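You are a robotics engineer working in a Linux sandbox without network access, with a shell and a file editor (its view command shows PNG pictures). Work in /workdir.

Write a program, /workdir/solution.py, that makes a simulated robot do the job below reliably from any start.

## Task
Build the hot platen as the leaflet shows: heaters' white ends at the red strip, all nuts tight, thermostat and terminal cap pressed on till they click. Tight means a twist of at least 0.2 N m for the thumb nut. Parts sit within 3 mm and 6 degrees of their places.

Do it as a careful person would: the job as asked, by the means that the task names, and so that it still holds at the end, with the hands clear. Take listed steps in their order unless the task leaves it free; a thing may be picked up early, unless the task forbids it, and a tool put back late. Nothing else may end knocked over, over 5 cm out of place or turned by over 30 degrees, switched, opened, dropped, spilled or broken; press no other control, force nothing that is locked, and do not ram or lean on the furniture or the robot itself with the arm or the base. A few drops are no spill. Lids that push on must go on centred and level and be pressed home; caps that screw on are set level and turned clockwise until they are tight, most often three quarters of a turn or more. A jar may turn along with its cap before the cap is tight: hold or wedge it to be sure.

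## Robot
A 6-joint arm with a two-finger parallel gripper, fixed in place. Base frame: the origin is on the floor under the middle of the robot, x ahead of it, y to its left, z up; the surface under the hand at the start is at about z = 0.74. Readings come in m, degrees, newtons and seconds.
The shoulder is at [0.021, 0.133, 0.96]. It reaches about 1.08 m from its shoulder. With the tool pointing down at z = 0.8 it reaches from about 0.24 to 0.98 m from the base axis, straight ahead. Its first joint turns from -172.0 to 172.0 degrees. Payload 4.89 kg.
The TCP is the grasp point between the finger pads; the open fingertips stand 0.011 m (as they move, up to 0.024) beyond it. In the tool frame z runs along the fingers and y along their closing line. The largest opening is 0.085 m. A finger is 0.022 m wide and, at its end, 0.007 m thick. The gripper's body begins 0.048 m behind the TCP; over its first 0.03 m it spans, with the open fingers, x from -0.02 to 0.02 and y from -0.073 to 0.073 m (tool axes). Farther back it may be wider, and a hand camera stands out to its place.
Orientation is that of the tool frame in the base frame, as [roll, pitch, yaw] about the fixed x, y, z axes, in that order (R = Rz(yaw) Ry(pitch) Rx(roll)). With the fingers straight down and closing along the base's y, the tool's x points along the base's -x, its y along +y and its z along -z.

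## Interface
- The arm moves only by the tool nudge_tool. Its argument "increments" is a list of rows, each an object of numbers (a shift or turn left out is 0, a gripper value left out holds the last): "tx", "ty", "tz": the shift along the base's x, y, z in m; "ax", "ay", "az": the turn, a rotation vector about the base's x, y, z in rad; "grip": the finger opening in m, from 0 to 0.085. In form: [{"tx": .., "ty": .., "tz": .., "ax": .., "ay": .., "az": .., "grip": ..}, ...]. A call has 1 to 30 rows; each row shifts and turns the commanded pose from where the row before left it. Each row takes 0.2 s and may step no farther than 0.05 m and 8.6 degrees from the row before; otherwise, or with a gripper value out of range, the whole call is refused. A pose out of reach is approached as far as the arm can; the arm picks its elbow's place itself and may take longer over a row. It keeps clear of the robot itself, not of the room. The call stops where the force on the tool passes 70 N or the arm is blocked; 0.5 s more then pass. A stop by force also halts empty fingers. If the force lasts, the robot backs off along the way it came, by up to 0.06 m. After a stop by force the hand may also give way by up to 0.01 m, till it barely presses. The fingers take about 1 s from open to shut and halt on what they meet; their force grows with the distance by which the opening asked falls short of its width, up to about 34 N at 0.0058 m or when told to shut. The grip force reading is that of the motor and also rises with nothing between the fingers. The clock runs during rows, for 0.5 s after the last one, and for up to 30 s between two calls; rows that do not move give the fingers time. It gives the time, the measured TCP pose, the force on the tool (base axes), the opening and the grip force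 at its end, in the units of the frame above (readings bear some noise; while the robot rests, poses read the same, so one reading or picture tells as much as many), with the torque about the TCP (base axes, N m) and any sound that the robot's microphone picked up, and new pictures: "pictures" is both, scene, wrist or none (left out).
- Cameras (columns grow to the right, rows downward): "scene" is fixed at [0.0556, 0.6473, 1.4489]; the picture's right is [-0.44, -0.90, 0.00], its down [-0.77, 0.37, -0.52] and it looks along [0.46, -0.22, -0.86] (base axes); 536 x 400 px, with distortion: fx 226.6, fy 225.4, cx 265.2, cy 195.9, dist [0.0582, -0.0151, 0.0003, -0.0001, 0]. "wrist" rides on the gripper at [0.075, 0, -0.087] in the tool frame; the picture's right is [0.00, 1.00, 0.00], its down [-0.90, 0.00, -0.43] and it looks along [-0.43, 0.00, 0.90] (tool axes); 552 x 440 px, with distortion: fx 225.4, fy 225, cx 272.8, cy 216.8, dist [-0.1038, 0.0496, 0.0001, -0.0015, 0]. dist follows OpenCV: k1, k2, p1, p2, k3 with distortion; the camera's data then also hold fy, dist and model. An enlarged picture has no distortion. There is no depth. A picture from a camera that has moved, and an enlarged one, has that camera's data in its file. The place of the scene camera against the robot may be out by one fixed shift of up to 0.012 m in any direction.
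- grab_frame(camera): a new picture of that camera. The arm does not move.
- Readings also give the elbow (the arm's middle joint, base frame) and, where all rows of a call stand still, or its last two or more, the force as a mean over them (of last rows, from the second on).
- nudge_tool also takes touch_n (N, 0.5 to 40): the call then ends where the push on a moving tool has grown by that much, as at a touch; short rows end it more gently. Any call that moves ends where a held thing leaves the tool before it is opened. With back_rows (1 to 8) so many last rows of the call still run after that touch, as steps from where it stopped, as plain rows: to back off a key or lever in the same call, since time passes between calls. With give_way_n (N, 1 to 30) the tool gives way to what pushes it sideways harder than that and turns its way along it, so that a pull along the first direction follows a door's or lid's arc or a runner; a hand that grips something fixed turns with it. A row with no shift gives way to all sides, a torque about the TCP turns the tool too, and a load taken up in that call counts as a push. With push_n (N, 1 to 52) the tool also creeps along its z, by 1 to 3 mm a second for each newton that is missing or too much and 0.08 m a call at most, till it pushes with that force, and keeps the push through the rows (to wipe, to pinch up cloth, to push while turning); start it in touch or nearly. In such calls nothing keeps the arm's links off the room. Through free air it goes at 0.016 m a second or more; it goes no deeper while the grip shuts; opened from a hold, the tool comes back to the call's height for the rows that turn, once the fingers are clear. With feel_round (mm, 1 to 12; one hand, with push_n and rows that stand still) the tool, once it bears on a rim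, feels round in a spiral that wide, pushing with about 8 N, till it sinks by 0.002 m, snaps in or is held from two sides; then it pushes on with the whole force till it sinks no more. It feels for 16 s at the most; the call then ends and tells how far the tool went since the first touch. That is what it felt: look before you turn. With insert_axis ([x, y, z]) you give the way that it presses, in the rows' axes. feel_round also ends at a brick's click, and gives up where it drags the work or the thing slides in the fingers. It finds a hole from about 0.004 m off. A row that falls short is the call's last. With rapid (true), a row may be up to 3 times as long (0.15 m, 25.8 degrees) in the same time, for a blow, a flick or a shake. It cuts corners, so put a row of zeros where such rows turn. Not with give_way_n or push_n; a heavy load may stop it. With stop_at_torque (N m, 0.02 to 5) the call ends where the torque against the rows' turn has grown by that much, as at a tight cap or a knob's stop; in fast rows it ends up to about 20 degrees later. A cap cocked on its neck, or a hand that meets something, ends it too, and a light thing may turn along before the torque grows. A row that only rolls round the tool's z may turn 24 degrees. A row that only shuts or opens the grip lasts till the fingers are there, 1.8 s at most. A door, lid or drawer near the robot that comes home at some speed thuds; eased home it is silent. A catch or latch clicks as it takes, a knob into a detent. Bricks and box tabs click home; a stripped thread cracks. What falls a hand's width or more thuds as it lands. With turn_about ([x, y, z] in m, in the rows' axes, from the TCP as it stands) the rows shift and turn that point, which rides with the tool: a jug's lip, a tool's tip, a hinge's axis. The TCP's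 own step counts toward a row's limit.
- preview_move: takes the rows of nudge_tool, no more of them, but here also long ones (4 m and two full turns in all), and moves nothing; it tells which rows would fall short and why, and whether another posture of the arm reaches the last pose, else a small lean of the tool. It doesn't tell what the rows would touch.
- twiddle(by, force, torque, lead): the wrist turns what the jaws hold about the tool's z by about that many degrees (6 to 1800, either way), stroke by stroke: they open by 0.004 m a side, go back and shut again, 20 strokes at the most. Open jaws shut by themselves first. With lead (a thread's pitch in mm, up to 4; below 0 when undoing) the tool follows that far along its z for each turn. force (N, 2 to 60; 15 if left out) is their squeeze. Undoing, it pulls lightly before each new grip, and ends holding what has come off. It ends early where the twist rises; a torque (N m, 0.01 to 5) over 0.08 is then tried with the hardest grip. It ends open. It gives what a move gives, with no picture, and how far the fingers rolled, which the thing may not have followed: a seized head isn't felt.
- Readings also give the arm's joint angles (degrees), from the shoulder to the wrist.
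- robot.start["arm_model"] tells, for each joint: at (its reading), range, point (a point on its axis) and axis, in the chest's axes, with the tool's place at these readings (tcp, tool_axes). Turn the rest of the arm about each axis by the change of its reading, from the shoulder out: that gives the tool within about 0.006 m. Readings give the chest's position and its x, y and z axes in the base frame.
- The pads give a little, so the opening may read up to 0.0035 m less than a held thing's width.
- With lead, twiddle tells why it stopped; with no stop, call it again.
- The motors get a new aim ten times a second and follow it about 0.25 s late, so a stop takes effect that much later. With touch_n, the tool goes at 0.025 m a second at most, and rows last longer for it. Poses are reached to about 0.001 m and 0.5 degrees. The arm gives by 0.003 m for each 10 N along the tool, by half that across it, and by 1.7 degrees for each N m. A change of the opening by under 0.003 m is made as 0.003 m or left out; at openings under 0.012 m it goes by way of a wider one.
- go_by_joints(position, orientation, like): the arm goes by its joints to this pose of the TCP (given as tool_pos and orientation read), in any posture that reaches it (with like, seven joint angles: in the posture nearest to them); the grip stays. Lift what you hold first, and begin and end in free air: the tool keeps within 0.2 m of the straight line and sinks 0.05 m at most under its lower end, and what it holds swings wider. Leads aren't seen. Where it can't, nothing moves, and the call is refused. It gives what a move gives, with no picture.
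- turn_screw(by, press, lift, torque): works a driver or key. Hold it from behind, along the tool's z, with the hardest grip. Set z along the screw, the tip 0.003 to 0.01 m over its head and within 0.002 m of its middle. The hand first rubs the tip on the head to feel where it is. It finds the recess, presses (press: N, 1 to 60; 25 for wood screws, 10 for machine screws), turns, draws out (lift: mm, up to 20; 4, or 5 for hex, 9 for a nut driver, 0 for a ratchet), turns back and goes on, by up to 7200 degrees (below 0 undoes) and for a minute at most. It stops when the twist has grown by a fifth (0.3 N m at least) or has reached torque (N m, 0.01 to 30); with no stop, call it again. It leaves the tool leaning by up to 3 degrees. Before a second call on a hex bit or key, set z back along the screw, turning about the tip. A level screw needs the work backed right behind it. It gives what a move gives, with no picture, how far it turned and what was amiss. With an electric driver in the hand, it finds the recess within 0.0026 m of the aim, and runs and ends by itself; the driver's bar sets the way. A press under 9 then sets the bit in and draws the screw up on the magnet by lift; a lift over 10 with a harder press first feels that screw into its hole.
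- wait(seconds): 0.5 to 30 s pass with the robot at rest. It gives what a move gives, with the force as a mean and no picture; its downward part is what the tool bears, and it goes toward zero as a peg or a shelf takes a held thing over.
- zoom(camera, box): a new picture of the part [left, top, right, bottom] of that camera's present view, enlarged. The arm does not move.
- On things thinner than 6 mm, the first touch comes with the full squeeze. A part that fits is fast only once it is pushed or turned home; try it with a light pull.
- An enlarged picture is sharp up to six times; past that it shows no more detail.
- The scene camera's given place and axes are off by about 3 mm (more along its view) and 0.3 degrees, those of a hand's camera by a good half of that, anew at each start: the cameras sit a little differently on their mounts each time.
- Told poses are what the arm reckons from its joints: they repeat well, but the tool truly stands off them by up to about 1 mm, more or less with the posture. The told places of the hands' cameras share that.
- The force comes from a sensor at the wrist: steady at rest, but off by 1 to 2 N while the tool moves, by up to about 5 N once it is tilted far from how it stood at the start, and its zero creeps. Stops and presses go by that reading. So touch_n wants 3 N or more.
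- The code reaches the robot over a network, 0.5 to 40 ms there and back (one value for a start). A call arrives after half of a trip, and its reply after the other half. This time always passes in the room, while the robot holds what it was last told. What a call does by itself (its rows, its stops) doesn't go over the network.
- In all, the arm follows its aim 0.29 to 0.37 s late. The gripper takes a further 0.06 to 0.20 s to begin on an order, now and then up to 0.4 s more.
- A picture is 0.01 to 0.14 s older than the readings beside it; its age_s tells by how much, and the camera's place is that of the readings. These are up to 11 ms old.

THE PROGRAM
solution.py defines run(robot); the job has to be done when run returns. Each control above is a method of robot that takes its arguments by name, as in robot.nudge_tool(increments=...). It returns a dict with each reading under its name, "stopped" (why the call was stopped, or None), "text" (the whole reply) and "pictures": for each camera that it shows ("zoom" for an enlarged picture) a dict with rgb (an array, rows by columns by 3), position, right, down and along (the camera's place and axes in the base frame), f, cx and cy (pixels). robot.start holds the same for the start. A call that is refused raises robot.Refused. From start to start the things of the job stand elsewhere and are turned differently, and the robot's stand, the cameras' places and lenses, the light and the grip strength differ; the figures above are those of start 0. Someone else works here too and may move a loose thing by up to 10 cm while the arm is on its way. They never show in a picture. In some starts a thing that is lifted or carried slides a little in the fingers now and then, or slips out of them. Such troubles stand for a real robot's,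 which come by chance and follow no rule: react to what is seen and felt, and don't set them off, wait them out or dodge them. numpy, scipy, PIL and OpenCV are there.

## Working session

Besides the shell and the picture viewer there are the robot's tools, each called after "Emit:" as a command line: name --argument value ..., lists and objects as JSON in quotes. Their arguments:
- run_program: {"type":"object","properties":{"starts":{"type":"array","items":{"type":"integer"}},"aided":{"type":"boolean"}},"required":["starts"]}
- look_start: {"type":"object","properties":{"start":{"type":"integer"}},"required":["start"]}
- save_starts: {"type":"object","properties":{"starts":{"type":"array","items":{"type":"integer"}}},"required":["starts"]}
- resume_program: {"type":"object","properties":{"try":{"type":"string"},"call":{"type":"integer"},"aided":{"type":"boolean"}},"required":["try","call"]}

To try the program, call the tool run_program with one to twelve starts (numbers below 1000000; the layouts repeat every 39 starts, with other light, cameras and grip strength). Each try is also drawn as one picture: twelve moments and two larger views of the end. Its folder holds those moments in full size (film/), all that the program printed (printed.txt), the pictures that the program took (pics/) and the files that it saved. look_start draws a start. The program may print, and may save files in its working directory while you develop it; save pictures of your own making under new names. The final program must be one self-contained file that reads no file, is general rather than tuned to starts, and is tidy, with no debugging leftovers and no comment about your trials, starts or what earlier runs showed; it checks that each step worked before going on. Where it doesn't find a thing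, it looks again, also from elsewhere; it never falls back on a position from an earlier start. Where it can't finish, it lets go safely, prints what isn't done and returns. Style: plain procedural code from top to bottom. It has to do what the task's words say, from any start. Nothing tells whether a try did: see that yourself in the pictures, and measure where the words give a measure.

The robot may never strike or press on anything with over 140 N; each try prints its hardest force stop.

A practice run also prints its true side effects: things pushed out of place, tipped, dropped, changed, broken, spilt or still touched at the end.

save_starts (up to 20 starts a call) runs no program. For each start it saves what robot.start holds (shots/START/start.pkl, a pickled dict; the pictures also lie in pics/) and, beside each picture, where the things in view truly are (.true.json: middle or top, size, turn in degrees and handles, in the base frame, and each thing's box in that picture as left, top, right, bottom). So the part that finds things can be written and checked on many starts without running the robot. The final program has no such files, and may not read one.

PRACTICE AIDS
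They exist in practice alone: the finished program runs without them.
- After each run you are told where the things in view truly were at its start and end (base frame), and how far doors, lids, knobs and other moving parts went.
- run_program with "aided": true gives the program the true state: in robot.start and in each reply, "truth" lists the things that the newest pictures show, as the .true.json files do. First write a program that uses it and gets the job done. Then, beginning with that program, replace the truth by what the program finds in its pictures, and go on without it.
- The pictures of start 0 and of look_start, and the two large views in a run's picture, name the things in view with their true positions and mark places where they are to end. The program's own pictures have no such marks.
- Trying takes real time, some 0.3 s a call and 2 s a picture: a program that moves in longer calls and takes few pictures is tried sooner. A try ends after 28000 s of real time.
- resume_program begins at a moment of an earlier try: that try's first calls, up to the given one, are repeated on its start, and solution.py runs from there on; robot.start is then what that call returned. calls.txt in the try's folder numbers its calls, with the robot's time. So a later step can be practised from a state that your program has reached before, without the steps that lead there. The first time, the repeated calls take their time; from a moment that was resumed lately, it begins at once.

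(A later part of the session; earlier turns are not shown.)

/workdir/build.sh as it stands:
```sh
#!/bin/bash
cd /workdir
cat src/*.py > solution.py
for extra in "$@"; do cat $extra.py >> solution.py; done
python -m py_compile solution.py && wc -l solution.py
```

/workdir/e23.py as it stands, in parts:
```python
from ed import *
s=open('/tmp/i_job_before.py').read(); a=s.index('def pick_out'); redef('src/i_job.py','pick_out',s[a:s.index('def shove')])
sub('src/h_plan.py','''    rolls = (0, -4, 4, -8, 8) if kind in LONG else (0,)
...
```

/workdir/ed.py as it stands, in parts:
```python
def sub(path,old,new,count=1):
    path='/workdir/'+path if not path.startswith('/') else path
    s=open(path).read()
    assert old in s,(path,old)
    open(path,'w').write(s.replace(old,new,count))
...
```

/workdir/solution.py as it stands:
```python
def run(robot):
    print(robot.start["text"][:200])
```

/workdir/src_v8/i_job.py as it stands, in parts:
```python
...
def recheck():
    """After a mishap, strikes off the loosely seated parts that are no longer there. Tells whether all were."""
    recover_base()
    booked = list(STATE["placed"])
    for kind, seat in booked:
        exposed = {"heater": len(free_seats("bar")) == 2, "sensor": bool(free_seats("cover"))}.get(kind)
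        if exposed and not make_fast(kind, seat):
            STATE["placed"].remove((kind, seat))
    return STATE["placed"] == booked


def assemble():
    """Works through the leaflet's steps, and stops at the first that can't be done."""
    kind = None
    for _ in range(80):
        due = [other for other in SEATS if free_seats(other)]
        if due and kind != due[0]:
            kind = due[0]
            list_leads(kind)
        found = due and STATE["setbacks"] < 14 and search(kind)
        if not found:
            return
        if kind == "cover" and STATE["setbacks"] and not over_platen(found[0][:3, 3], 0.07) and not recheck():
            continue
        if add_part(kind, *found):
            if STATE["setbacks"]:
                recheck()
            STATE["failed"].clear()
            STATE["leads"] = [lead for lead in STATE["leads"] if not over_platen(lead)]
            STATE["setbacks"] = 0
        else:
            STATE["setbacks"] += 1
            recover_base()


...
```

```bash
cd /workdir && cat src/b_*.py; cat dev.py; ls; ls runs 2>/dev/null | tail -20
```

```text
# ---------------------------------------------------------------- shapes of the parts (given in mm)

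def ring(radius, z, x=0, y=0):
    turn = np.linspace(0, 2 * np.pi, 48, endpoint=False)
    return np.stack([x + radius * np.cos(turn), y + radius * np.sin(turn), np.full(48, z)], 1) * MM


def barrel(radius, low, high, fillet=0, x=0, y=0):
    """An upright cylinder whose top edge is rounded."""
    top = [ring(radius - fillet * (1 - np.cos(a)), high - fillet * (1 - np.sin(a)), x, y)
           for a in np.linspace(0, np.pi / 2, 4 if fillet else 1)]
    return np.vstack([ring(radius, low, x, y)] + top)


def cuboid(xs, ys, zs):
    return np.array([(x, y, z) for x in xs for y in ys for z in zs], float) * MM


def rod(start, end, fillet=1):
    """A length of a heater, along x."""
    return barrel(6.2, start, end, fillet) @ spin("y", 90).T


STANDING, LYING, UPSIDE_DOWN, TOPPLED = (0, 50), (50, 130), (130, 181), (50, 181)
# Weights of red, green and blue by which the inside of a shape is higher than the outside.
BRIGHT, DARK, WARM, LEAFY = (0.7, 0.3, 0), (-0.5, -0.5, 0), (1, 0, -1), (0, 1, -1)
REDDER, GREENER, COOL = (1, -0.5, -0.5), (-0.5, 1, -0.5), (-1, 0.5, 0.5)
# Tints: the logs of red/green and blue/green, less those of the table.
RED, GREEN, TEAL, BRASS, YELLOW = (1.1, -0.17), (-0.5, -0.52), (-0.37, -0.07), (0.37, -0.82), (0.2, -1.1)
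STEEL, WHITE, COPPER, PALE_GREEN, WOOD = (0.18, -0.15), (0.15, -0.11), (0.6, -0.6), (0.06, -0.39), (0.35, -0.46)


def shape(points, colour, tilts=(0, 181), beyond=(UP, -99), blur=0.1):
    """A convex outline that shows at these tilts of its part, and beyond a plane (normal, distance).

    Colour None takes any edge; blur is how much wider or narrower the outline may seem.
    """
    return {"points": points, "colour": colour, "tilts": tilts, "beyond": beyond, "blur": blur * MM}


def holed_slab(half_width, top, colour):
    holes = [shape(ring(3.9, top, x=x), tuple(-c for c in colour), STANDING) for x in (-72, 72)]
    return holes + [shape(cuboid((-80.8, 80.8), (-half_width, half_width), (top,)), colour, STANDING),
                    shape(cuboid((-80.8, 80.8), (half_width,), (0, top)), colour, LYING)]


STUDS = [(-72, 52), (72, -52), (72, 52), (-72, -52)]
SOCKET, POST, TERMINAL = (0, -20), (0, 20), (0, 55)
STRIP = cuboid((-57.6, 57.6), (68.8, 73.8), (16, 23))
PLATE = [shape(cuboid((-84.5, 84.5), (-74.7, 74.7), (16,)), BRIGHT), shape(STRIP, REDDER),
         *(shape(barrel(3, 29, 78, 0.7, x, y), None, beyond=(UP, 32)) for x, y in STUDS)]

# A part's origin is the middle of its foot, with z up. The base's y points to the red strip, the cover's y to its
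# terminal. A heater's origin is its middle, and its x points to the white end.
SHAPES = {
    "base": PLATE + [shape(barrel(7.4, 16, 28, 0, *SOCKET), WARM), shape(ring(3.3, 28, *SOCKET), DARK)],
    "heater": [shape(rod(47, 65), BRIGHT, beyond=((1, 0, 0), 47.5), blur=0.3),
               shape(rod(47, 47, 0), None, beyond=(UP, 2.5)), shape(rod(-64.7, 64.7, 0), STEEL, blur=0.5),
               shape(-rod(47, 65), None, beyond=((-1, 0, 0), 64), blur=0.5)],
    "thermostat": [shape(barrel(8, 7, 18.2, 1.8), REDDER, (0, LYING[1])),
                   shape(barrel(8, 7, 18.2, 1.8), REDDER, UPSIDE_DOWN, (UP, 8)),
                   shape(barrel(7.7, 0, 7), None, TOPPLED, (-UP, -6.5)), shape(ring(3.2, 0), DARK, UPSIDE_DOWN)],
    "sensor": [shape(barrel(6.5, 11, 29, 1.6), GREENER, STANDING),
               shape(barrel(6.5, 11, 29, 1.6), GREEN, TOPPLED, blur=0.3),
               shape(-barrel(3, -11, 0, 2), STEEL, TOPPLED, (-UP, -10.5), blur=0.3)],
    "bar": holed_slab(8.9, 10, WARM),
    "block": holed_slab(18.9, 12, LEAFY),
    "spacer": [shape(ring(8, 14), BRIGHT, STANDING), shape(ring(3.5, 14), DARK, STANDING),
               shape(barrel(8, 0, 14), WARM)],
    "cover": [shape(cuboid((-89.8, 89.8), (-79.9, 79.9), (27,)), BRIGHT), shape(barrel(16.8, 27, 55, 1.9), COOL),
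              shape(barrel(6.7, 32, 40, 0.8, *TERMINAL), WARM)] + [shape(ring(3.9, 27, x, y), DARK) for x, y in STUDS],
    "nut": [shape(barrel(12.7, 5, 15), WARM), shape(ring(3.3, 15), DARK, STANDING),
            shape(ring(3.3, 0), DARK, UPSIDE_DOWN), shape(barrel(7, 0, 5), WARM, LYING, (-UP, -4.5))],
    "cap": [shape(barrel(11.9, 0, 18, 2.7), DARK)],
}
HEATER_ENDS = [shape(rod(47, 65), BRIGHT, beyond=((1, 0, 0), 63.5)), SHAPES["heater"][1], SHAPES["heater"][3]]
HEATER_PLAIN = [shape(rod(x, x, 0), None, beyond=(UP, 2.5)) for x in (-55, 38)]
HOT_SIGN = shape(np.array([(0, -31.3, 27), (-19.6, -68.2, 27), (19.6, -68.2, 27)]) * MM, DARK, blur=0.5)
ROUND = ("thermostat", "sensor", "spacer", "nut", "cap")
SLABS = ("bar", "block")
LONG = ("heater", *SLABS)

# The patch by which a part is spotted: its tint, how far that may be off, its middle, its half length and width.
PATCHES = {
    "base": (RED, 0.55, (0, 71.3, 20), (57, 3)),
    "heater": (STEEL, 0.12, (0, 0, 0), (63, 5)),
    "thermostat": (RED, 0.55, (0, 0, 13), (7, 7)),
    "sensor": (GREEN, 0.4, (0, 0, 20), (6, 6)),
    "bar": (COPPER, 0.17, (0, 0, 5), (79, 8)),
    "block": (PALE_GREEN, 0.15, (0, 0, 6), (79, 18)),
    "spacer": (WHITE, 0.11, (0, 0, 7), (7, 7)),
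    "cover": (TEAL, 0.2, (0, 0, 43), (16, 16)),
    "nut": (BRASS, 0.25, (0, 0, 10), (11, 11)),
    "cap": (WHITE, 0.2, (0, 0, 9), (11, 11)),
}

# What bears out a part and tells its ends apart: at which tilts, spots on it, their tint, how far that may be off,
# and the share of the spots that show it.
MARKS = {
    "thermostat": [(STANDING, ring(4, 18), RED, 0.7, 1), (LYING, cuboid((-3, 3), (-3, 3), (2, 3, 4)), STEEL, 0.17, 1),
                   (LYING, cuboid((-3, 3), (-3, 3), (11, 13, 15)), RED, 0.6, 0.7),
                   (UPSIDE_DOWN, ring(8, 13), RED, 0.6, 0.1)],
    "sensor": [(STANDING, np.vstack([ring(radius, 29) for radius in (1, 2.5, 4)]), GREEN, 0.5, 1),
               (TOPPLED, cuboid((0,), (0,), range(2, 9)), STEEL, 0.17, 1)],
}

# Each part's width between the fingers and the height of its grip point.
GRIPS = {"heater": (12.3, 1), "thermostat": (15.8, 13), "sensor": (12.8, 22), "bar": (18, 7), "block": (38, 8),
         "spacer": (15.6, 8), "cover": (34, 40), "nut": (25, 11), "cap": (23.8, 10)}

# The leaflet's steps in their order, with the seats on the base (x, y, z, turn).
SEATS = {
    "heater": [(x, 0, 22.2, 90) for x in (-17.6, 17.6, -46.8, 46.8)],
    "thermostat": [(*POST, 26, 0)],
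    "sensor": [(*SOCKET, 17, 0)],
    "bar": [(0, y, 28.6, 0) for y in (52, -52)],
    "block": [(0, y, 38.8, 0) for y in (52, -52)],
    "spacer": [(x, y, 51, 0) for x, y in STUDS],
    "cover": [(0, 0, 41, 0)],
    "nut": [(x, y, 68, 0) for x, y in STUDS],
    "cap": [(*TERMINAL, 73, 0)],
}
# How far over its seat a part first meets what it goes on to, and below what height it has found its way.
ENTRIES = {"heater": (10, 4.5), "thermostat": (7, 4), "sensor": (11, 5), "bar": (50, 8), "block": (40, 8),
           "spacer": (28, 7), "cover": (13, 5), "nut": (11, 7.8), "cap": (9, 5)}
PEGS = {"spacer": shape(barrel(3, 0, 27, 0.7), None, beyond=(UP, 3)),
        "nut": shape(barrel(3, 0, 10, 0.7), None, beyond=(UP, 2)), "cap": shape(barrel(6.7, 0, 8, 0.8), WARM)}
CLICKING = ("thermostat", "cap")
NUT_TORQUE = 0.3

# What the hand has to keep clear of on the bare base.
BASE_SOLIDS = ([cuboid((-85, 85), (-75, 75), (16,)), ring(7.4, 28, *SOCKET), ring(8, 26, *POST), ring(3, 32, *POST)]
               + [cuboid((-58, 58), (31 * side, 74 * side), (25,)) for side in (-1, 1)]
               + [ring(6, 79, x, y) for x, y in STUDS])


def width_of(kind):
    return GRIPS[kind][0] * MM


def points_of(kind):
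    return np.vstack([s["points"] for s in SHAPES[kind]] + [[(0, 0, 0)]])


def patch_middle(kind):
    return np.array(PATCHES[kind][2]) * MM


def tilt_of(place):
    return angle_between(place[:3, 2], UP)


def finger_reach(opening):
    """How far the fingertips stand beyond the TCP."""
    return np.interp(opening, [0, 0.016, 0.03, 0.04, 0.05, 0.07, 0.085], [24.2, 24.4, 24, 22.9, 21.3, 16.5, 11.1]) * MM


def hand_pieces(opening):
    """Convex pieces that cover the fingers, their links and the gripper's body, in the tool frame."""
    half, tip = opening / 2 / MM, finger_reach(opening) / MM
    pieces = [cuboid((-20, 20), (-45, 45), (-75, -47))]
    for side in (np.array([1, 1, 1]), np.array([1, -1, 1])):
        pieces.append(cuboid((-11, 11), (half + 0.3, half + 7.5), (tip - 38, tip)) * side)
        pieces.append(np.vstack([cuboid((-8, 8), (half + 5, half + 12), (tip - 3,)),
                                 cuboid((-8, 8), (half + 5, half + 17), (tip - 15, tip - 40))]) * side)
        pieces.append(np.vstack([cuboid((-19, 19), (half + 2, half + 21), (tip - 32,)),
                                 cuboid((-19, 19), (min(half + 2, 8), half + 44), (-47,))]) * side)
    return pieces




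# ---- development logging (never part of the final program)
import warnings; warnings.filterwarnings("ignore", "Gimbal")
import functools, time as _time, pickle as _pickle
np.set_printoptions(suppress=True, linewidth=250, precision=2)
_LOG = open("log.txt", "w", buffering=1)
_D = {"clock": 0, "pics": 0, "calls": 0, "depth": 0, "truth": None}
def _show(P):
    return str(np.round(np.r_[(P[:3, 3]) * 1e3, Rotation.from_matrix(P[:3, :3]).as_euler('xyz', degrees=True)], 1)).replace('  ', ' ').replace('  ', ' ')
def _fmt(x):
    if isinstance(x, np.ndarray):
        return _show(x) if x.shape == (4, 4) else str(np.round(x * 1e3).astype(int)) if x.size <= 3 else '~'
    if isinstance(x, (tuple, list)): return '(' + ','.join(map(_fmt, x[:6])) + ')'
    if isinstance(x, dict): return '{}'
    if isinstance(x, (float, np.floating)): return '%.3g' % x
    return str(x)[:70]
def _log(*a): print('%6.0f c%d p%d ' % (_D["clock"], _D["calls"], _D["pics"]) + ' ' * _D["depth"] + ' '.join(map(str, a)), file=_LOG)
def _wrap(name, args=True, enter=False):
    fn = globals()[name]
    @functools.wraps(fn)
    def inner(*a, **k):
        if enter: _log('>', name, ' '.join(map(_fmt, a)))
        _D["depth"] += 1; t = _time.process_time()
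        try: r = fn(*a, **k)
        finally: _D["depth"] -= 1
        t = _time.process_time() - t
        _log(name, ' '.join(map(_fmt, a)) if args and not enter else '', '->', _fmt(r), '[%.0fs cpu]' % t if t > 4 else '')
        return r
    globals()[name] = inner
for _n in ("table_bearings", "calibrate", "recover_base", "offset_in_seat", "tighten", "press_on_top", "resting_places", "plan_grasp", "take", "lower", "finish", "set_down", "shove", "lay_flat", "pick_out", "skirt_platen", "sightings", "line_up"): _wrap(_n, _n in ("sightings", "offset_in_seat"))
for _n in ("inspect", "survey", "add_part"): _wrap(_n, enter=True)
_fit = fit
def fit(*a, **k):
    r = _fit(*a, **k); _D.setdefault("fits", []).append(r[1]); return r
def _scored(name, what):
    fn = globals()[name]
    def inner(*a, **k):
        _D["fits"] = []; b = STATE.get("base"); r = fn(*a, **k)
        _log(name, what(a, r, b), 'best %.2f of %d' % (max(_D["fits"] + [0]), len(_D["fits"]))); return r
    globals()[name] = inner
_scored("track_base", lambda a, r, b: _show(inverse(b) @ STATE["base"]))
_scored("measure_held", lambda a, r, b: _show(r) + ' d' + _show(inverse(a[1]) @ r))
_scored("aim_at", lambda a, r, b: _show(inverse(seat_pose(a[1])) @ r))
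_scored("offset_in_seat", lambda a, r, b: '')
_scored("refit", lambda a, r, b: 'd' + _show(inverse(a[1]) @ r) if r is not None else 'NOT SEEN')
_scored("recover_base", lambda a, r, b: _show(inverse(b) @ STATE["base"]))
_scored("calibrate", lambda a, r, b: _show(STATE["base"]) + str(STATE["mount_error"] * 1e3))
_look = look
def look(*a):
    t = STATE["tool"]; v = _look(*a); d = difference(t, v["tool"])
    if np.abs(d[:3]).max() > 0.0004 or np.abs(d[3:]).max() > 0.003: _log('   drift', d[:3] * 1e3, np.degrees(d[3:]))
    return v
_identify = identify
def identify(views, *a):
    r = _identify(views, *a)
    if len(views) > 1: _log('identify', _fmt(r))
    return r
_NAMES = {'cartridge heater': 'heater', 'heat sensor': 'sensor', 'copper clamp bar': 'bar', 'insulating block': 'block', 'platen cover': 'cover', 'white spacer': 'spacer', 'safety thermostat': 'thermostat', 'terminal cap': 'cap', 'thumb nut': 'nut'}
_MID = dict(heater=0, sensor=14.5, bar=5, block=6, cover=27.5, spacer=7, thermostat=9, cap=9, nut=7.5)
_CASES = []
def _truth(kind, place):
    if place is None or kind not in _MID: return None
    c = carry(place, [0, 0, _MID[kind] * MM]); T = [t for t in _D["truth"] or [] if _NAMES.get(t["name"]) == kind]
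    t = min(T, key=lambda t: np.linalg.norm(c - t["centre"]), default=None)
    if t and np.linalg.norm(c - t["centre"]) < 0.04:
        _log('    vs truth', np.round((c - t["centre"]) * 1e3, 1), 'tilt', t.get("tilt"), '%.1f' % tilt_of(place)); return t
def _case(name, place_of):
    fn = globals()[name]
    def inner(*a, **k):
        before = dict(load=STATE["load"], shoulder=STATE["shoulder"], tool=STATE["tool"], base=STATE.get("base"), p0=_D["pics"]); r = fn(*a, **k)
        place = place_of(a, r)
        _CASES.append(dict(name=name, args=a, result=r if name != "inspect" else r and r[0], pic=_D["pics"], truth=a and _truth(a[0], place), mount=STATE["mount"], mount_error=STATE["mount_error"], opening=STATE["opening"], tint=STATE["table_tint"], placed=list(STATE["placed"]), base_after=STATE.get("base"), **before))
        return r
    globals()[name] = inner
_case("inspect", lambda a, r: r and r[0]); _case("refit", lambda a, r: r); _case("measure_held", lambda a, r: STATE["tool"] @ r)
_case("track_base", lambda a, r: None); _case("recover_base", lambda a, r: None); _case("offset_in_seat", lambda a, r: None if r is None else seat_pose(a[1]) @ r); _case("aim_at", lambda a, r: None)
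_plan_way = plan_way
def plan_way(kind, place, ground, targets):
    r = _plan_way(kind, place, ground, targets); t = r[0][1]
    if t is not None and crowding(t, STATE["hands"][kind], ground) > 3: _log("crowded %.0f" % crowding(t, STATE["hands"][kind], ground))
    return r
_lower = lower
def lower(kind, goal):
    _D["goal"] = goal; _log('start', _show(inverse(pose(goal[:3, 3])) @ STATE["tool"]))
    return _lower(kind, goal)
class _Robot:
    def __init__(s, r): s._r = r
    def __getattr__(s, n):
        f = getattr(s._r, n)
        if n in ("start", "Refused"): return f
        def g(**k):
            r = f(**k); _D["calls"] += 1; _D["clock"] = r.get("clock", _D["clock"]); _D["pics"] += bool(r.get("pictures"))
            if n == "zoom": _D["truth"] = r.get("truth")
            if n not in ("zoom", "grab_frame") and (r["stopped"] or r.get("heard") or n != "nudge_tool" or "push_n" in k or max(map(abs, r["force"])) > 6):
                g0 = _D.get("goal", np.eye(4))[:3, 3]
                _log('  .', n, {a: b for a, b in k.items() if a not in ("increments", "insert_axis")}, np.round((r["tool_pos"] - g0) * 1e3, 1), 'F', r["force"], r.get("mean force", ''), r["gripper_width"], r.get("heard") or '', r.get("fingers rolled", ''), (r["stopped"] or '')[:75])
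            return r
        return g
_run = run
def run(robot):
    try: _run(_Robot(robot))
    finally: _pickle.dump(_CASES, open("cases.pkl", "wb")); _log('END', STATE.get("placed") and len(STATE["placed"]))
_move = move
def move(*goals, **k):
    r = _move(*goals, **k)
    if r and k.get("touch_n") in (7, 8, 12) and "force" in r:
        _log("   TOUCH at", _show(inverse(goals[-1]) @ STATE["tool"]), "lean %.0f" % lean_of(STATE["tool"])); _look(carry(STATE["tool"], [0, 0, 0.02]), 0.035)
    return r
def lean_of(tool): return angle_between(tool[:3, 2], -UP)
_call = call
def call(name, **k):
    if name == "nudge_tool" and len(k) == 1 and "base" in STATE:
        t, worst, g = STATE["aim"], 1, None
        pts = np.vstack([STATE["load"], *hand_pieces(STATE["opening"])])
        for r in k["increments"]:
            d = np.array([r.get(a, 0) for a in ("tx", "ty", "tz", "ax", "ay", "az")]); t = changed(t, d); q = carry(t, pts); q = q[over_platen(q)]
            if (np.hypot(*d[:2]) > 0.008 or np.linalg.norm(d[3:]) > 0.08) and len(q): worst = min(worst, q[:, 2].min() - TABLE)
        if worst < 0.085: _log("   LOW SWEEP %.0f" % (worst / MM))
    return _call(name, **k)
_wrap("recheck")
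__pycache__
b1.txt
b2.txt
ba0.py
bench.py
build.sh
cross.py
cs.py
cur.py
dev.py
drop.py
droptest.py
e1.py
e10.py
e11.py
e12.py
e13.py
e14.py
e15.py
e16.py
e17.py
e18.py
e19.py
e2.py
e20.py
e21.py
e22.py
e23.py
e3.py
e4.py
e5.py
e6.py
e7.py
e8.py
e9.py
ed.py
exp1.py
exp2.py
exp3.py
exp_head.py
final_v5.py
final_v7.py
geo.py
inside.py
keep.sh
kept
lg.sh
lib0.py
meas.py
meas2.py
mkres.py
modeA.py
modeB.py
mont.py
mount1.npy
off.py
p1.py
p2.py
p3.py
p4.py
p5.py
pics
pm.py
pq.py
probe1.py
resume.py
revcover.py
runs
shots
slips.py
slips2.py
sm.py
solution.py
src
src_v1
src_v2
src_v3
src_v4
src_v5
src_v6
src_v7
src_v8
start0
stop_nut.py
t1.py
t10.py
t11.py
t12.py
t13.py
t14.py
t15.py
t16.py
t17.py
t18.py
t19.py
t2.py
t20.py
t21.py
t22.py
t23.py
t24.py
t25.py
t26.py
t27.py
t28.py
t29.py
t3.py
t30.py
t31.py
t32.py
t33.py
t34.py
t35.py
t36.py
t37.py
t38.py
t39.py
t4.py
t40.py
t41.py
t42.py
t43.py
t44.py
t45.py
t46.py
t47.py
t48.py
t49.py
t5.py
t50.py
t51.py
t52.py
t53.py
t6.py
t60.py
t61.py
t7.py
t70.py
t71.py
t72.py
t73.py
t74.py
t8.py
t9.py
065_start38
066_start38
067_start38
068_start110
068_start112
068_start113
068_start38
069_start149
069_start150
069_start151
069_start152
069_start153
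069_start154
069_start189
069_start192
069_start193
069_start194
069_start233
069_start272
070_start150
```

```bash
cd /workdir && ./build.sh && grep -n "c29[0-9] \|c3[0-3][0-9] " runs/069_start150/log.txt | cut -c1-230 | head -70; cat runs/069_start150/printed.txt; ls runs/069_start150 runs/070_start150
```

```text
1835 solution.py
260:   471 c291 p86  sightings ({}) block -> (([761 124 752],12),([633 195 752],164)) 
261:   474 c293 p87     drift [ 0.44 -0.22  0.23] [-0.07 -0.08 -0.02]
262:   474 c293 p87  identify ([761.8 124.1 739.9 -0.1 -0.1 10.1],0.958)
263:   474 c293 p87  identify ([761.8 124.1 740. -0.1 -0.1 10.1],0.955)
264:   474 c293 p87 inspect  -> ([761.8 124.1 740. 0. 0. 10.1],({},{})) 
265:   474 c293 p87     vs truth [-1.2  0.1  0. ] tilt 0 0.0
266:   474 c293 p87 > add_part block [761.8 124.1 740. 0. 0. 10.1] ({},{})
267:   474 c293 p87  plan_grasp  -> (4.43,[ 785.4 128.3 766.1 -180.  0. -169.9],0,[ 721.4 -253. 804.4 180.  0. 90. ]) 
268:   482 c297 p88   refit d[ 0.2 -0.2 -0.1 -0. 0.1 0. ] best 0.99 of 3
269:   482 c297 p88       vs truth [-0.9 -0.1 -0.1] tilt 0 0.1
270:   487 c300 p88  take  -> [ 24.3 0. 26.3 180. -0.2 180. ] 
271:   496 c303 p89   measure_held [ 24.9 -0.7 26.4 -179.9 -0.1 -179.9] d[-0.6 -0.7 -0.1 0.1 -0. -0.1] best 1.00 of 9
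272:   496 c303 p89       vs truth [-0.7  0.3  0.1] tilt 0 0.3
273:   496 c304 p90   track_base [ 0. 0.2 0. -0. -0. -0.2] best 0.84 of 1
274:   496 c304 p90   aim_at [0. 0. 0. 0. 0. 0.] best 0.00 of 0
275:   505 c310 p90  line_up  -> ([ 24.9 -0.7 26.4 -179.9 -0.1 -179.9],[ 722.3 -254.2 804.7 -179.9 0.1 89.8]) 
276:   505 c310 p90  start [ 0.1 -0.5 44.2 180. 0.1 89.9]
277:   506 c311 p90     . nudge_tool {'touch_n': 4} [ 0.1 -0.1 39.3] F [-0.3, -0.1, -2.0]  0.038   stopped in row 6: the force on the tool changed by as much as was asked; th
278:   508 c312 p90     . nudge_tool {'touch_n': 5} [ 0.2 -0.1 26.5] F [-0.2, 0.5, 0.0]  0.038   stopped in row 7: the force on the tool changed by as much as was asked; th
279:   510 c313 p90     . nudge_tool {'push_n': 5} [ 0.2 -0.1 26.5] F [-0.8, 1.9, 4.9] [-0.33, 0.48, 2.86] 0.038   
280:   516 c315 p90     . nudge_tool {'push_n': 8, 'feel_round': 1.5} [ 0.2  0.7 -0.2] F [0.1, -1.2, 0.0] [-0.85, 0.42, 3.31] 0.038   stopped in row 3: it sank and bears again, or is held from two sides; the c
281:   516 c315 p90  lower  -> True 
282:   519 c318 p91   track_base [-0.2 1.4 0. -0. -0. -0.2] best 0.70 of 3
283:   519 c319 p92   offset_in_seat block (0,52,38.8,0) 0 -> [-0.7 0.1 0.4 0.3 0. 0.2] 
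284:   519 c319 p92   offset_in_seat  best 0.89 of 6
285:   519 c319 p92       vs truth [-0.9  0.5 -0.4] tilt 0 0.3
286:   519 c319 p92  finish  -> True 
287:   519 c319 p92 add_part  -> True 
288:   519 c319 p92 > inspect block [572 212 752]
289:   523 c321 p93  sightings ({}) block -> (([572 210 752],164)) 
290:   525 c323 p94  identify ([571.2 210.3 739.4 0. 0.1 164.6],0.955)
291:   525 c323 p94  identify ([571.2 210.3 739.4 0. 0.1 164.6],0.955)
292:   525 c323 p94 inspect  -> ([571.2 210.3 740. 0. 0. 164.6],({},{})) 
293:   525 c323 p94     vs truth [-0.8  0.3  0. ] tilt 0 0.0
294:   525 c323 p94 > add_part block [571.2 210.3 740. 0. 0. 164.6] ({},{})
295:   525 c323 p94  plan_grasp  -> (3.98,[594.3 203.9 766.1 180. 0. 164.6],0,[ 618.9 -252.4 804.4 180.  0. 89.6]) 
296:   532 c327 p95   refit d[-0.3 0.1 -0.1 -0. -0. 0. ] best 0.99 of 3
297:   532 c327 p95       vs truth [-0.6  0.2 -0.1] tilt 0 0.1
298:   538 c330 p95  take  -> [ 24.1 0. 25.9 180. 0.1 0. ] 
299:   547 c333 p96      drift [ 0.54 -0.11  0.14] [-0.08 -0.08  0.05]
300:   547 c333 p96   measure_held [ 24.5 -0.7 26.1 180. 0.1 0.1] d[ 0.4 0.7 -0.3 -0. 0. -0.1] best 0.99 of 9
301:   547 c333 p96       vs truth [-1.2  0.2 -0.4] tilt 0 0.3
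302:   547 c334 p97   track_base [ 0.3 0.1 0. 0. -0. 0.3] best 0.73 of 3
303:   547 c334 p97   aim_at [0. 0. 0. 0. 0. 0.] best 0.00 of 0
Not done: sensor (1), spacer (2), cover (1), nut (4), cap (1)
runs/069_start150:
calls.txt
cases.pkl
film
film.png
log.txt
pics
printed.txt
solution.py

runs/070_start150:
calls.txt
film
film.png
printed.txt
solution.py
```

```bash
cd /workdir && for s in 152 192 193 149; do echo == $s; tail -32 runs/069_start$s/log.txt | grep -A30 "start" | cut -c1-200; done
```

```text
== 152
  1728 c659 p186  start [ 0.  0.1 13.6 -179.9 -0.1 -150.4]
  1731 c661 p186     . nudge_tool {'touch_n': 5} [-0.1 -0.3  1.1] F [-0.4, 0.2, 0.2]  0.0241   stopped in row 3: the force on the tool changed by as much as was asked; th
  1731 c661 p186  lower  -> True 
  1733 c662 p186    . nudge_tool {'push_n': 20} [ 0.3 -0.2  0.7] F [-4.3, -0.8, 21.1] [-3.17, -0.59, 16.68] 0.0241   
  1737 c665 p186    . nudge_tool {'push_n': 32} [ 0.9  0.6 -6.3] F [-2.2, -1.5, 25.1] [-2.4, -0.93, 20.08] 0.0238   
  1738 c666 p186    . nudge_tool {} [ 0.4  0.3 -6.3] F [1.1, 0.1, 7.2]  0.0238   
  1742 c670 p187   track_base [ 0. 0. -0. 0. 0. 0.3] best 0.74 of 3
  1742 c671 p188   offset_in_seat cap (0,55,73,0) 0.003 -> [ 0.1 -0.4 1.2 0.3 0.1 0. ] 
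  1742 c671 p188   offset_in_seat  best 1.00 of 3
  1742 c671 p188       vs truth [-0.1  0.1  0.2] tilt 0 0.3
  1748 c674 p188      . nudge_tool {'touch_n': 5} [-1.1 -0.3 13.1] F [-0.5, 0.0, 1.3]  0.0   stopped in row 5: the force on the tool changed by as much as was asked; th
  1750 c675 p188      . nudge_tool {'push_n': 25} [-0.8 -0.3 12.7] F [-4.4, -1.0, 23.7] [-3.6, -1.09, 19.57] 0.0   
  1751 c676 p188      . nudge_tool {} [-0.8 -0.4 13. ] F [-1.0, 0.9, 7.7]  0.0   
  1753 c678 p188      . nudge_tool {'push_n': 38} [-1.1 -0.2 11.6] F [-8.7, -4.6, 38.6] [-6.65, -2.55, 28.83] 0.0 snap  
  1754 c679 p188      . nudge_tool {} [-1.  -0.3 11.8] F [-1.6, 1.2, 10.8]  0.0   
  1758 c682 p188   press_on_top  -> None 
  1758 c683 p189   track_base [-0.2 0.2 -0. 0. 0. -0.2] best 0.80 of 1
  1758 c684 p190   offset_in_seat cap (0,55,73,0) 0 -> [ 0. -0.1 0.2 0.2 0. 0. ] 
  1758 c684 p190   offset_in_seat  best 1.00 of 3
  1758 c684 p190       vs truth [0.2 0.6 0.3] tilt 0 0.2
  1758 c684 p190  finish  -> True 
  1758 c684 p190 add_part  -> True 
  1760 c685 p190 END 20
== 192
  1702 c683 p197  start [ -0.3 0.2 12.7 -179.8 -0.2 -135.2]
  1705 c685 p197     . nudge_tool {'touch_n': 5} [0.1 0.2 1.3] F [-0.7, 0.0, 1.3]  0.0235   stopped in row 3: the force on the tool changed by as much as was asked; th
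  1705 c685 p197  lower  -> True 
  1707 c686 p197    . nudge_tool {'push_n': 20} [0.3 0.3 1.1] F [-4.3, -3.0, 20.2] [-3.74, -2.5, 17.17] 0.0235   
  1711 c689 p197    . nudge_tool {'push_n': 32} [ 1.1  1.1 -5.2] F [-2.6, -2.5, 24.9] [-2.62, -2.24, 20.18] 0.0235   
  1712 c690 p197    . nudge_tool {} [ 1.   1.1 -5. ] F [0.3, -0.3, 7.0]  0.0235   
  1715 c694 p198   track_base [-0.1 0.2 -0. 0. 0. 0. ] best 0.79 of 1
  1715 c695 p199   offset_in_seat cap (0,55,73,0) 0.003 -> [-0.2 -0.4 1.1 0.2 0.1 -0. ] 
  1715 c695 p199   offset_in_seat  best 1.00 of 3
  1715 c695 p199       vs truth [-0.2  0.1  0.1] tilt 0 0.2
  1721 c698 p199      . nudge_tool {'touch_n': 5} [-0.2  0.3 13.7] F [0.1, 0.0, 1.4]  0.0   stopped in row 5: the force on the tool changed by as much as was asked; th
  1723 c699 p199      . nudge_tool {'push_n': 25} [ 0.3  0.6 13.2] F [-2.7, -3.3, 25.1] [-2.47, -2.3, 20.01] 0.0   
  1726 c702 p199      . nudge_tool {'push_n': 38} [-0.5 -0.  12.4] F [-5.2, -4.5, 37.5] [-3.9, -3.72, 28.56] 0.0 snap  
  1727 c703 p199      . nudge_tool {} [-0.4 -0.  12.6] F [0.9, 0.0, 9.0]  0.0   
  1731 c706 p199   press_on_top  -> None 
  1731 c707 p200   track_base [ 0. 0.1 -0. 0. 0. -0. ] best 0.79 of 1
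  1731 c708 p201   offset_in_seat cap (0,55,73,0) 0 -> [-0.1 -0.1 0.2 0.1 0.2 0. ] 
  1731 c708 p201   offset_in_seat  best 1.00 of 3
  1731 c708 p201       vs truth [-0.9  0.3  0.2] tilt 0 0.2
  1731 c708 p201  finish  -> True 
  1731 c708 p201 add_part  -> True 
  1733 c709 p201 END 20
== 193
  1642 c641 p181  start [ 0.3 -0.6 13.4 -179.9 0.3 -149.7]
  1645 c643 p181     . nudge_tool {'touch_n': 5} [0.1 0.1 1.2] F [0.3, 0.0, 1.4]  0.0235   stopped in row 3: the force on the tool changed by as much as was asked; th
  1645 c643 p181  lower  -> True 
  1647 c644 p181    . nudge_tool {'push_n': 20} [0.4 0.3 1. ] F [-2.7, 0.0, 19.0] [-2.01, -0.98, 16.35] 0.0235   
  1648 c645 p181    . nudge_tool {} [0.4 0.3 1.1] F [-0.3, 1.6, 6.5]  0.0235   
  1650 c647 p181    . nudge_tool {'push_n': 32} [ 0.9  0.7 -4.5] F [-1.0, -1.2, 27.3] [-1.45, -0.56, 21.51] 0.0235   
  1651 c648 p181    . nudge_tool {} [ 0.7  0.2 -4.2] F [2.0, 1.9, 9.0]  0.0235   
  1656 c653 p182   track_base [-0.3 0.1 -0. -0. -0. -0.1] best 0.81 of 1
  1656 c654 p183   offset_in_seat cap (0,55,73,0) 0.003 -> [ 0.1 -0.3 1.6 0.2 -0.2 0. ] 
  1656 c654 p183   offset_in_seat  best 1.00 of 3
  1656 c654 p183       vs truth [-0.3  0.4  0.8] tilt 0 0.3
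  1662 c657 p183      . nudge_tool {'touch_n': 5} [-0.   0.4 13.4] F [0.8, 0.3, 1.7]  0.0   stopped in row 5: the force on the tool changed by as much as was asked; th
  1664 c658 p183      . nudge_tool {'push_n': 25} [ 0.1  0.9 13. ] F [-1.5, -2.3, 24.6] [-1.44, -2.18, 20.23] 0.0   
  1665 c659 p183      . nudge_tool {} [ 0.4  0.6 13.3] F [0.4, 0.7, 6.8]  0.0   
  1668 c661 p183      . nudge_tool {'push_n': 38} [ 0.2  0.7 11.9] F [-5.8, -6.4, 37.3] [-3.85, -4.72, 28.43] 0.0 snap  
  1668 c662 p183      . nudge_tool {} [ 0.2  0.8 12. ] F [-0.5, -1.7, 10.9]  0.0   
  1673 c666 p183   press_on_top  -> None 
  1673 c667 p184   track_base [-0.1 0.2 -0. 0. -0. 0. ] best 0.82 of 1
  1673 c668 p185   offset_in_seat cap (0,55,73,0) 0 -> [-0.2 -0.1 0.1 0.1 -0.2 0. ] 
  1673 c668 p185   offset_in_seat  best 1.00 of 3
  1673 c668 p185       vs truth [-0.2  1.1  0.3] tilt 0 0.2
  1673 c668 p185  finish  -> True 
  1673 c668 p185 add_part  -> True 
  1675 c669 p185 END 20
== 149
  1686 c691 p192  start [ -0.1 -0. 12.9 -179.9 0.1 -149.8]
  1689 c693 p192     . nudge_tool {'touch_n': 5} [ 0.  -0.   1.6] F [-0.2, -0.4, 0.8]  0.0236   stopped in row 2: the force on the tool changed by as much as was asked; th
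  1689 c693 p192  lower  -> True 
  1691 c694 p192    . nudge_tool {'push_n': 20} [-0.1 -0.2  0.5] F [-4.7, -4.3, 19.4] [-3.55, -3.32, 16.65] 0.0236 snap  
  1696 c699 p193   track_base [ 0.1 -0.1 -0. 0. 0. 0.1] best 0.73 of 3
  1696 c700 p194   offset_in_seat cap (0,55,73,0) 0 -> [ 0.1 0. 0.5 0.2 -0. -0. ] 
  1696 c700 p194   offset_in_seat  best 1.00 of 3
  1696 c700 p194       vs truth [-1.2 -0.2  0.2] tilt 0 0.2
  1696 c700 p194  finish  -> True 
  1696 c700 p194 add_part  -> True 
  1698 c701 p194 END 20
```

```bash
cd /workdir && grep -h "recheck " runs/0[4-6]*/log.txt | awk '{print $NF}' | sort | uniq -c; grep -l "recheck  -> False" runs/0[4-6]*/log.txt; echo; grep -h -A1 "offset_in_seat sensor" runs/05[0-9]*/log.txt runs/069*/log.txt | grep best | awk '{print $(NF-2)}' | sort | uniq -c | head -20
```

```text
      1 False
     69 True
runs/069_start150/log.txt

      1 0.57
      1 0.59
      5 0.60
      2 0.61
      3 0.65
      2 0.67
      2 0.68
      3 0.69
      3 0.70
      1 0.71
      2 0.72
      5 0.73
      2 0.74
      1 0.75
      5 0.76
      2 0.77
      3 0.78
      5 0.79
      1 0.80
      1 0.81
```

```bash
cd /workdir && grep -n "recheck\|> add_part\|add_part  ->\|pick_out\|shove\|> survey\|plan_grasp" runs/069_start150/log.txt | sed -n 25,100p | cut -c1-170
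```

```text
220:   413 c258 p75 add_part  -> True 
227:   415 c262 p78 recheck  -> True 
236:   421 c266 p80 > add_part bar [555.6 14.6 740. 0. 0. 54.3] ({},{})
237:   421 c266 p80  plan_grasp  -> (4.78,[ 564.9 27.6 766.3 -180.  0. -125.7],0,[ 617.7 -244.8 794.4 180.  0. 89.8]) 
257:   464 c289 p85 add_part  -> True 
266:   474 c293 p87 > add_part block [761.8 124.1 740. 0. 0. 10.1] ({},{})
267:   474 c293 p87  plan_grasp  -> (4.43,[ 785.4 128.3 766.1 -180.  0. -169.9],0,[ 721.4 -253. 804.4 180.  0. 90. ]) 
287:   519 c319 p92 add_part  -> True 
294:   525 c323 p94 > add_part block [571.2 210.3 740. 0. 0. 164.6] ({},{})
295:   525 c323 p94  plan_grasp  -> (3.98,[594.3 203.9 766.1 180. 0. 164.6],0,[ 618.9 -252.4 804.4 180.  0. 89.6]) 
316:   572 c350 p99 add_part  -> True 
325:   578 c354 p101 > add_part spacer [ 501.8 -375.1 740.  0.  0. -0. ] ({},{})
326:   578 c354 p101  plan_grasp  -> (1.43,[ 501.8 -375.1 767.4 180.  0. 135. ],0,[ 723.1 -157.1 817.8 -180.  0. -150.1]) 
347:   621 c379 p107 add_part  -> True 
354:   626 c383 p109 > add_part spacer [ 793.4 -432.5 740.  0.  0.  0. ] ({},{})
355:   626 c383 p109  plan_grasp  -> (1.21,[ 793.4 -432.5 767.4 180.  0. 135. ],1,[ 722.8 -301.6 817.8 -180.  0. 149.6]) 
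358:   634 c387 p110 add_part  -> False 
369:   645 c395 p114 > add_part spacer [ 851.5 -418.5 740.  0.  0.  0. ] ({},{})
370:   645 c395 p114  plan_grasp  -> (1.08,[ 851.5 -418.5 767.4 180.  0. 150. ],1,[ 723.1 -301.1 817.8 -180.  0. 149.8]) 
388:   680 c418 p120 add_part  -> True 
395:   686 c425 p125 recheck  -> False 
404:   693 c431 p128 > survey (0.6,0.92) -3
413:   737 c465 p145 > survey (0.48,0.75,1) 10
```

```bash
cd /workdir && python - <<'E'
from ed import sub
sub('src/i_job.py','''            if STATE["setbacks"]:
                recheck()''','''            if STATE["setbacks"] or kind in (*SLABS, "spacer"):
                recheck()''')
sub('src/i_job.py','"""After a mishap, strikes off the loosely seated parts that are no longer there. Tells whether all were."""','"""Strikes off the loosely seated parts that are no longer there. Tells whether all were."""')
E
./build.sh dev; df -h /workdir | tail -1; du -sh runs
```

```text
1956 solution.py
/dev/vda        252G   12G   70G  15% /
8.8G	runs
```

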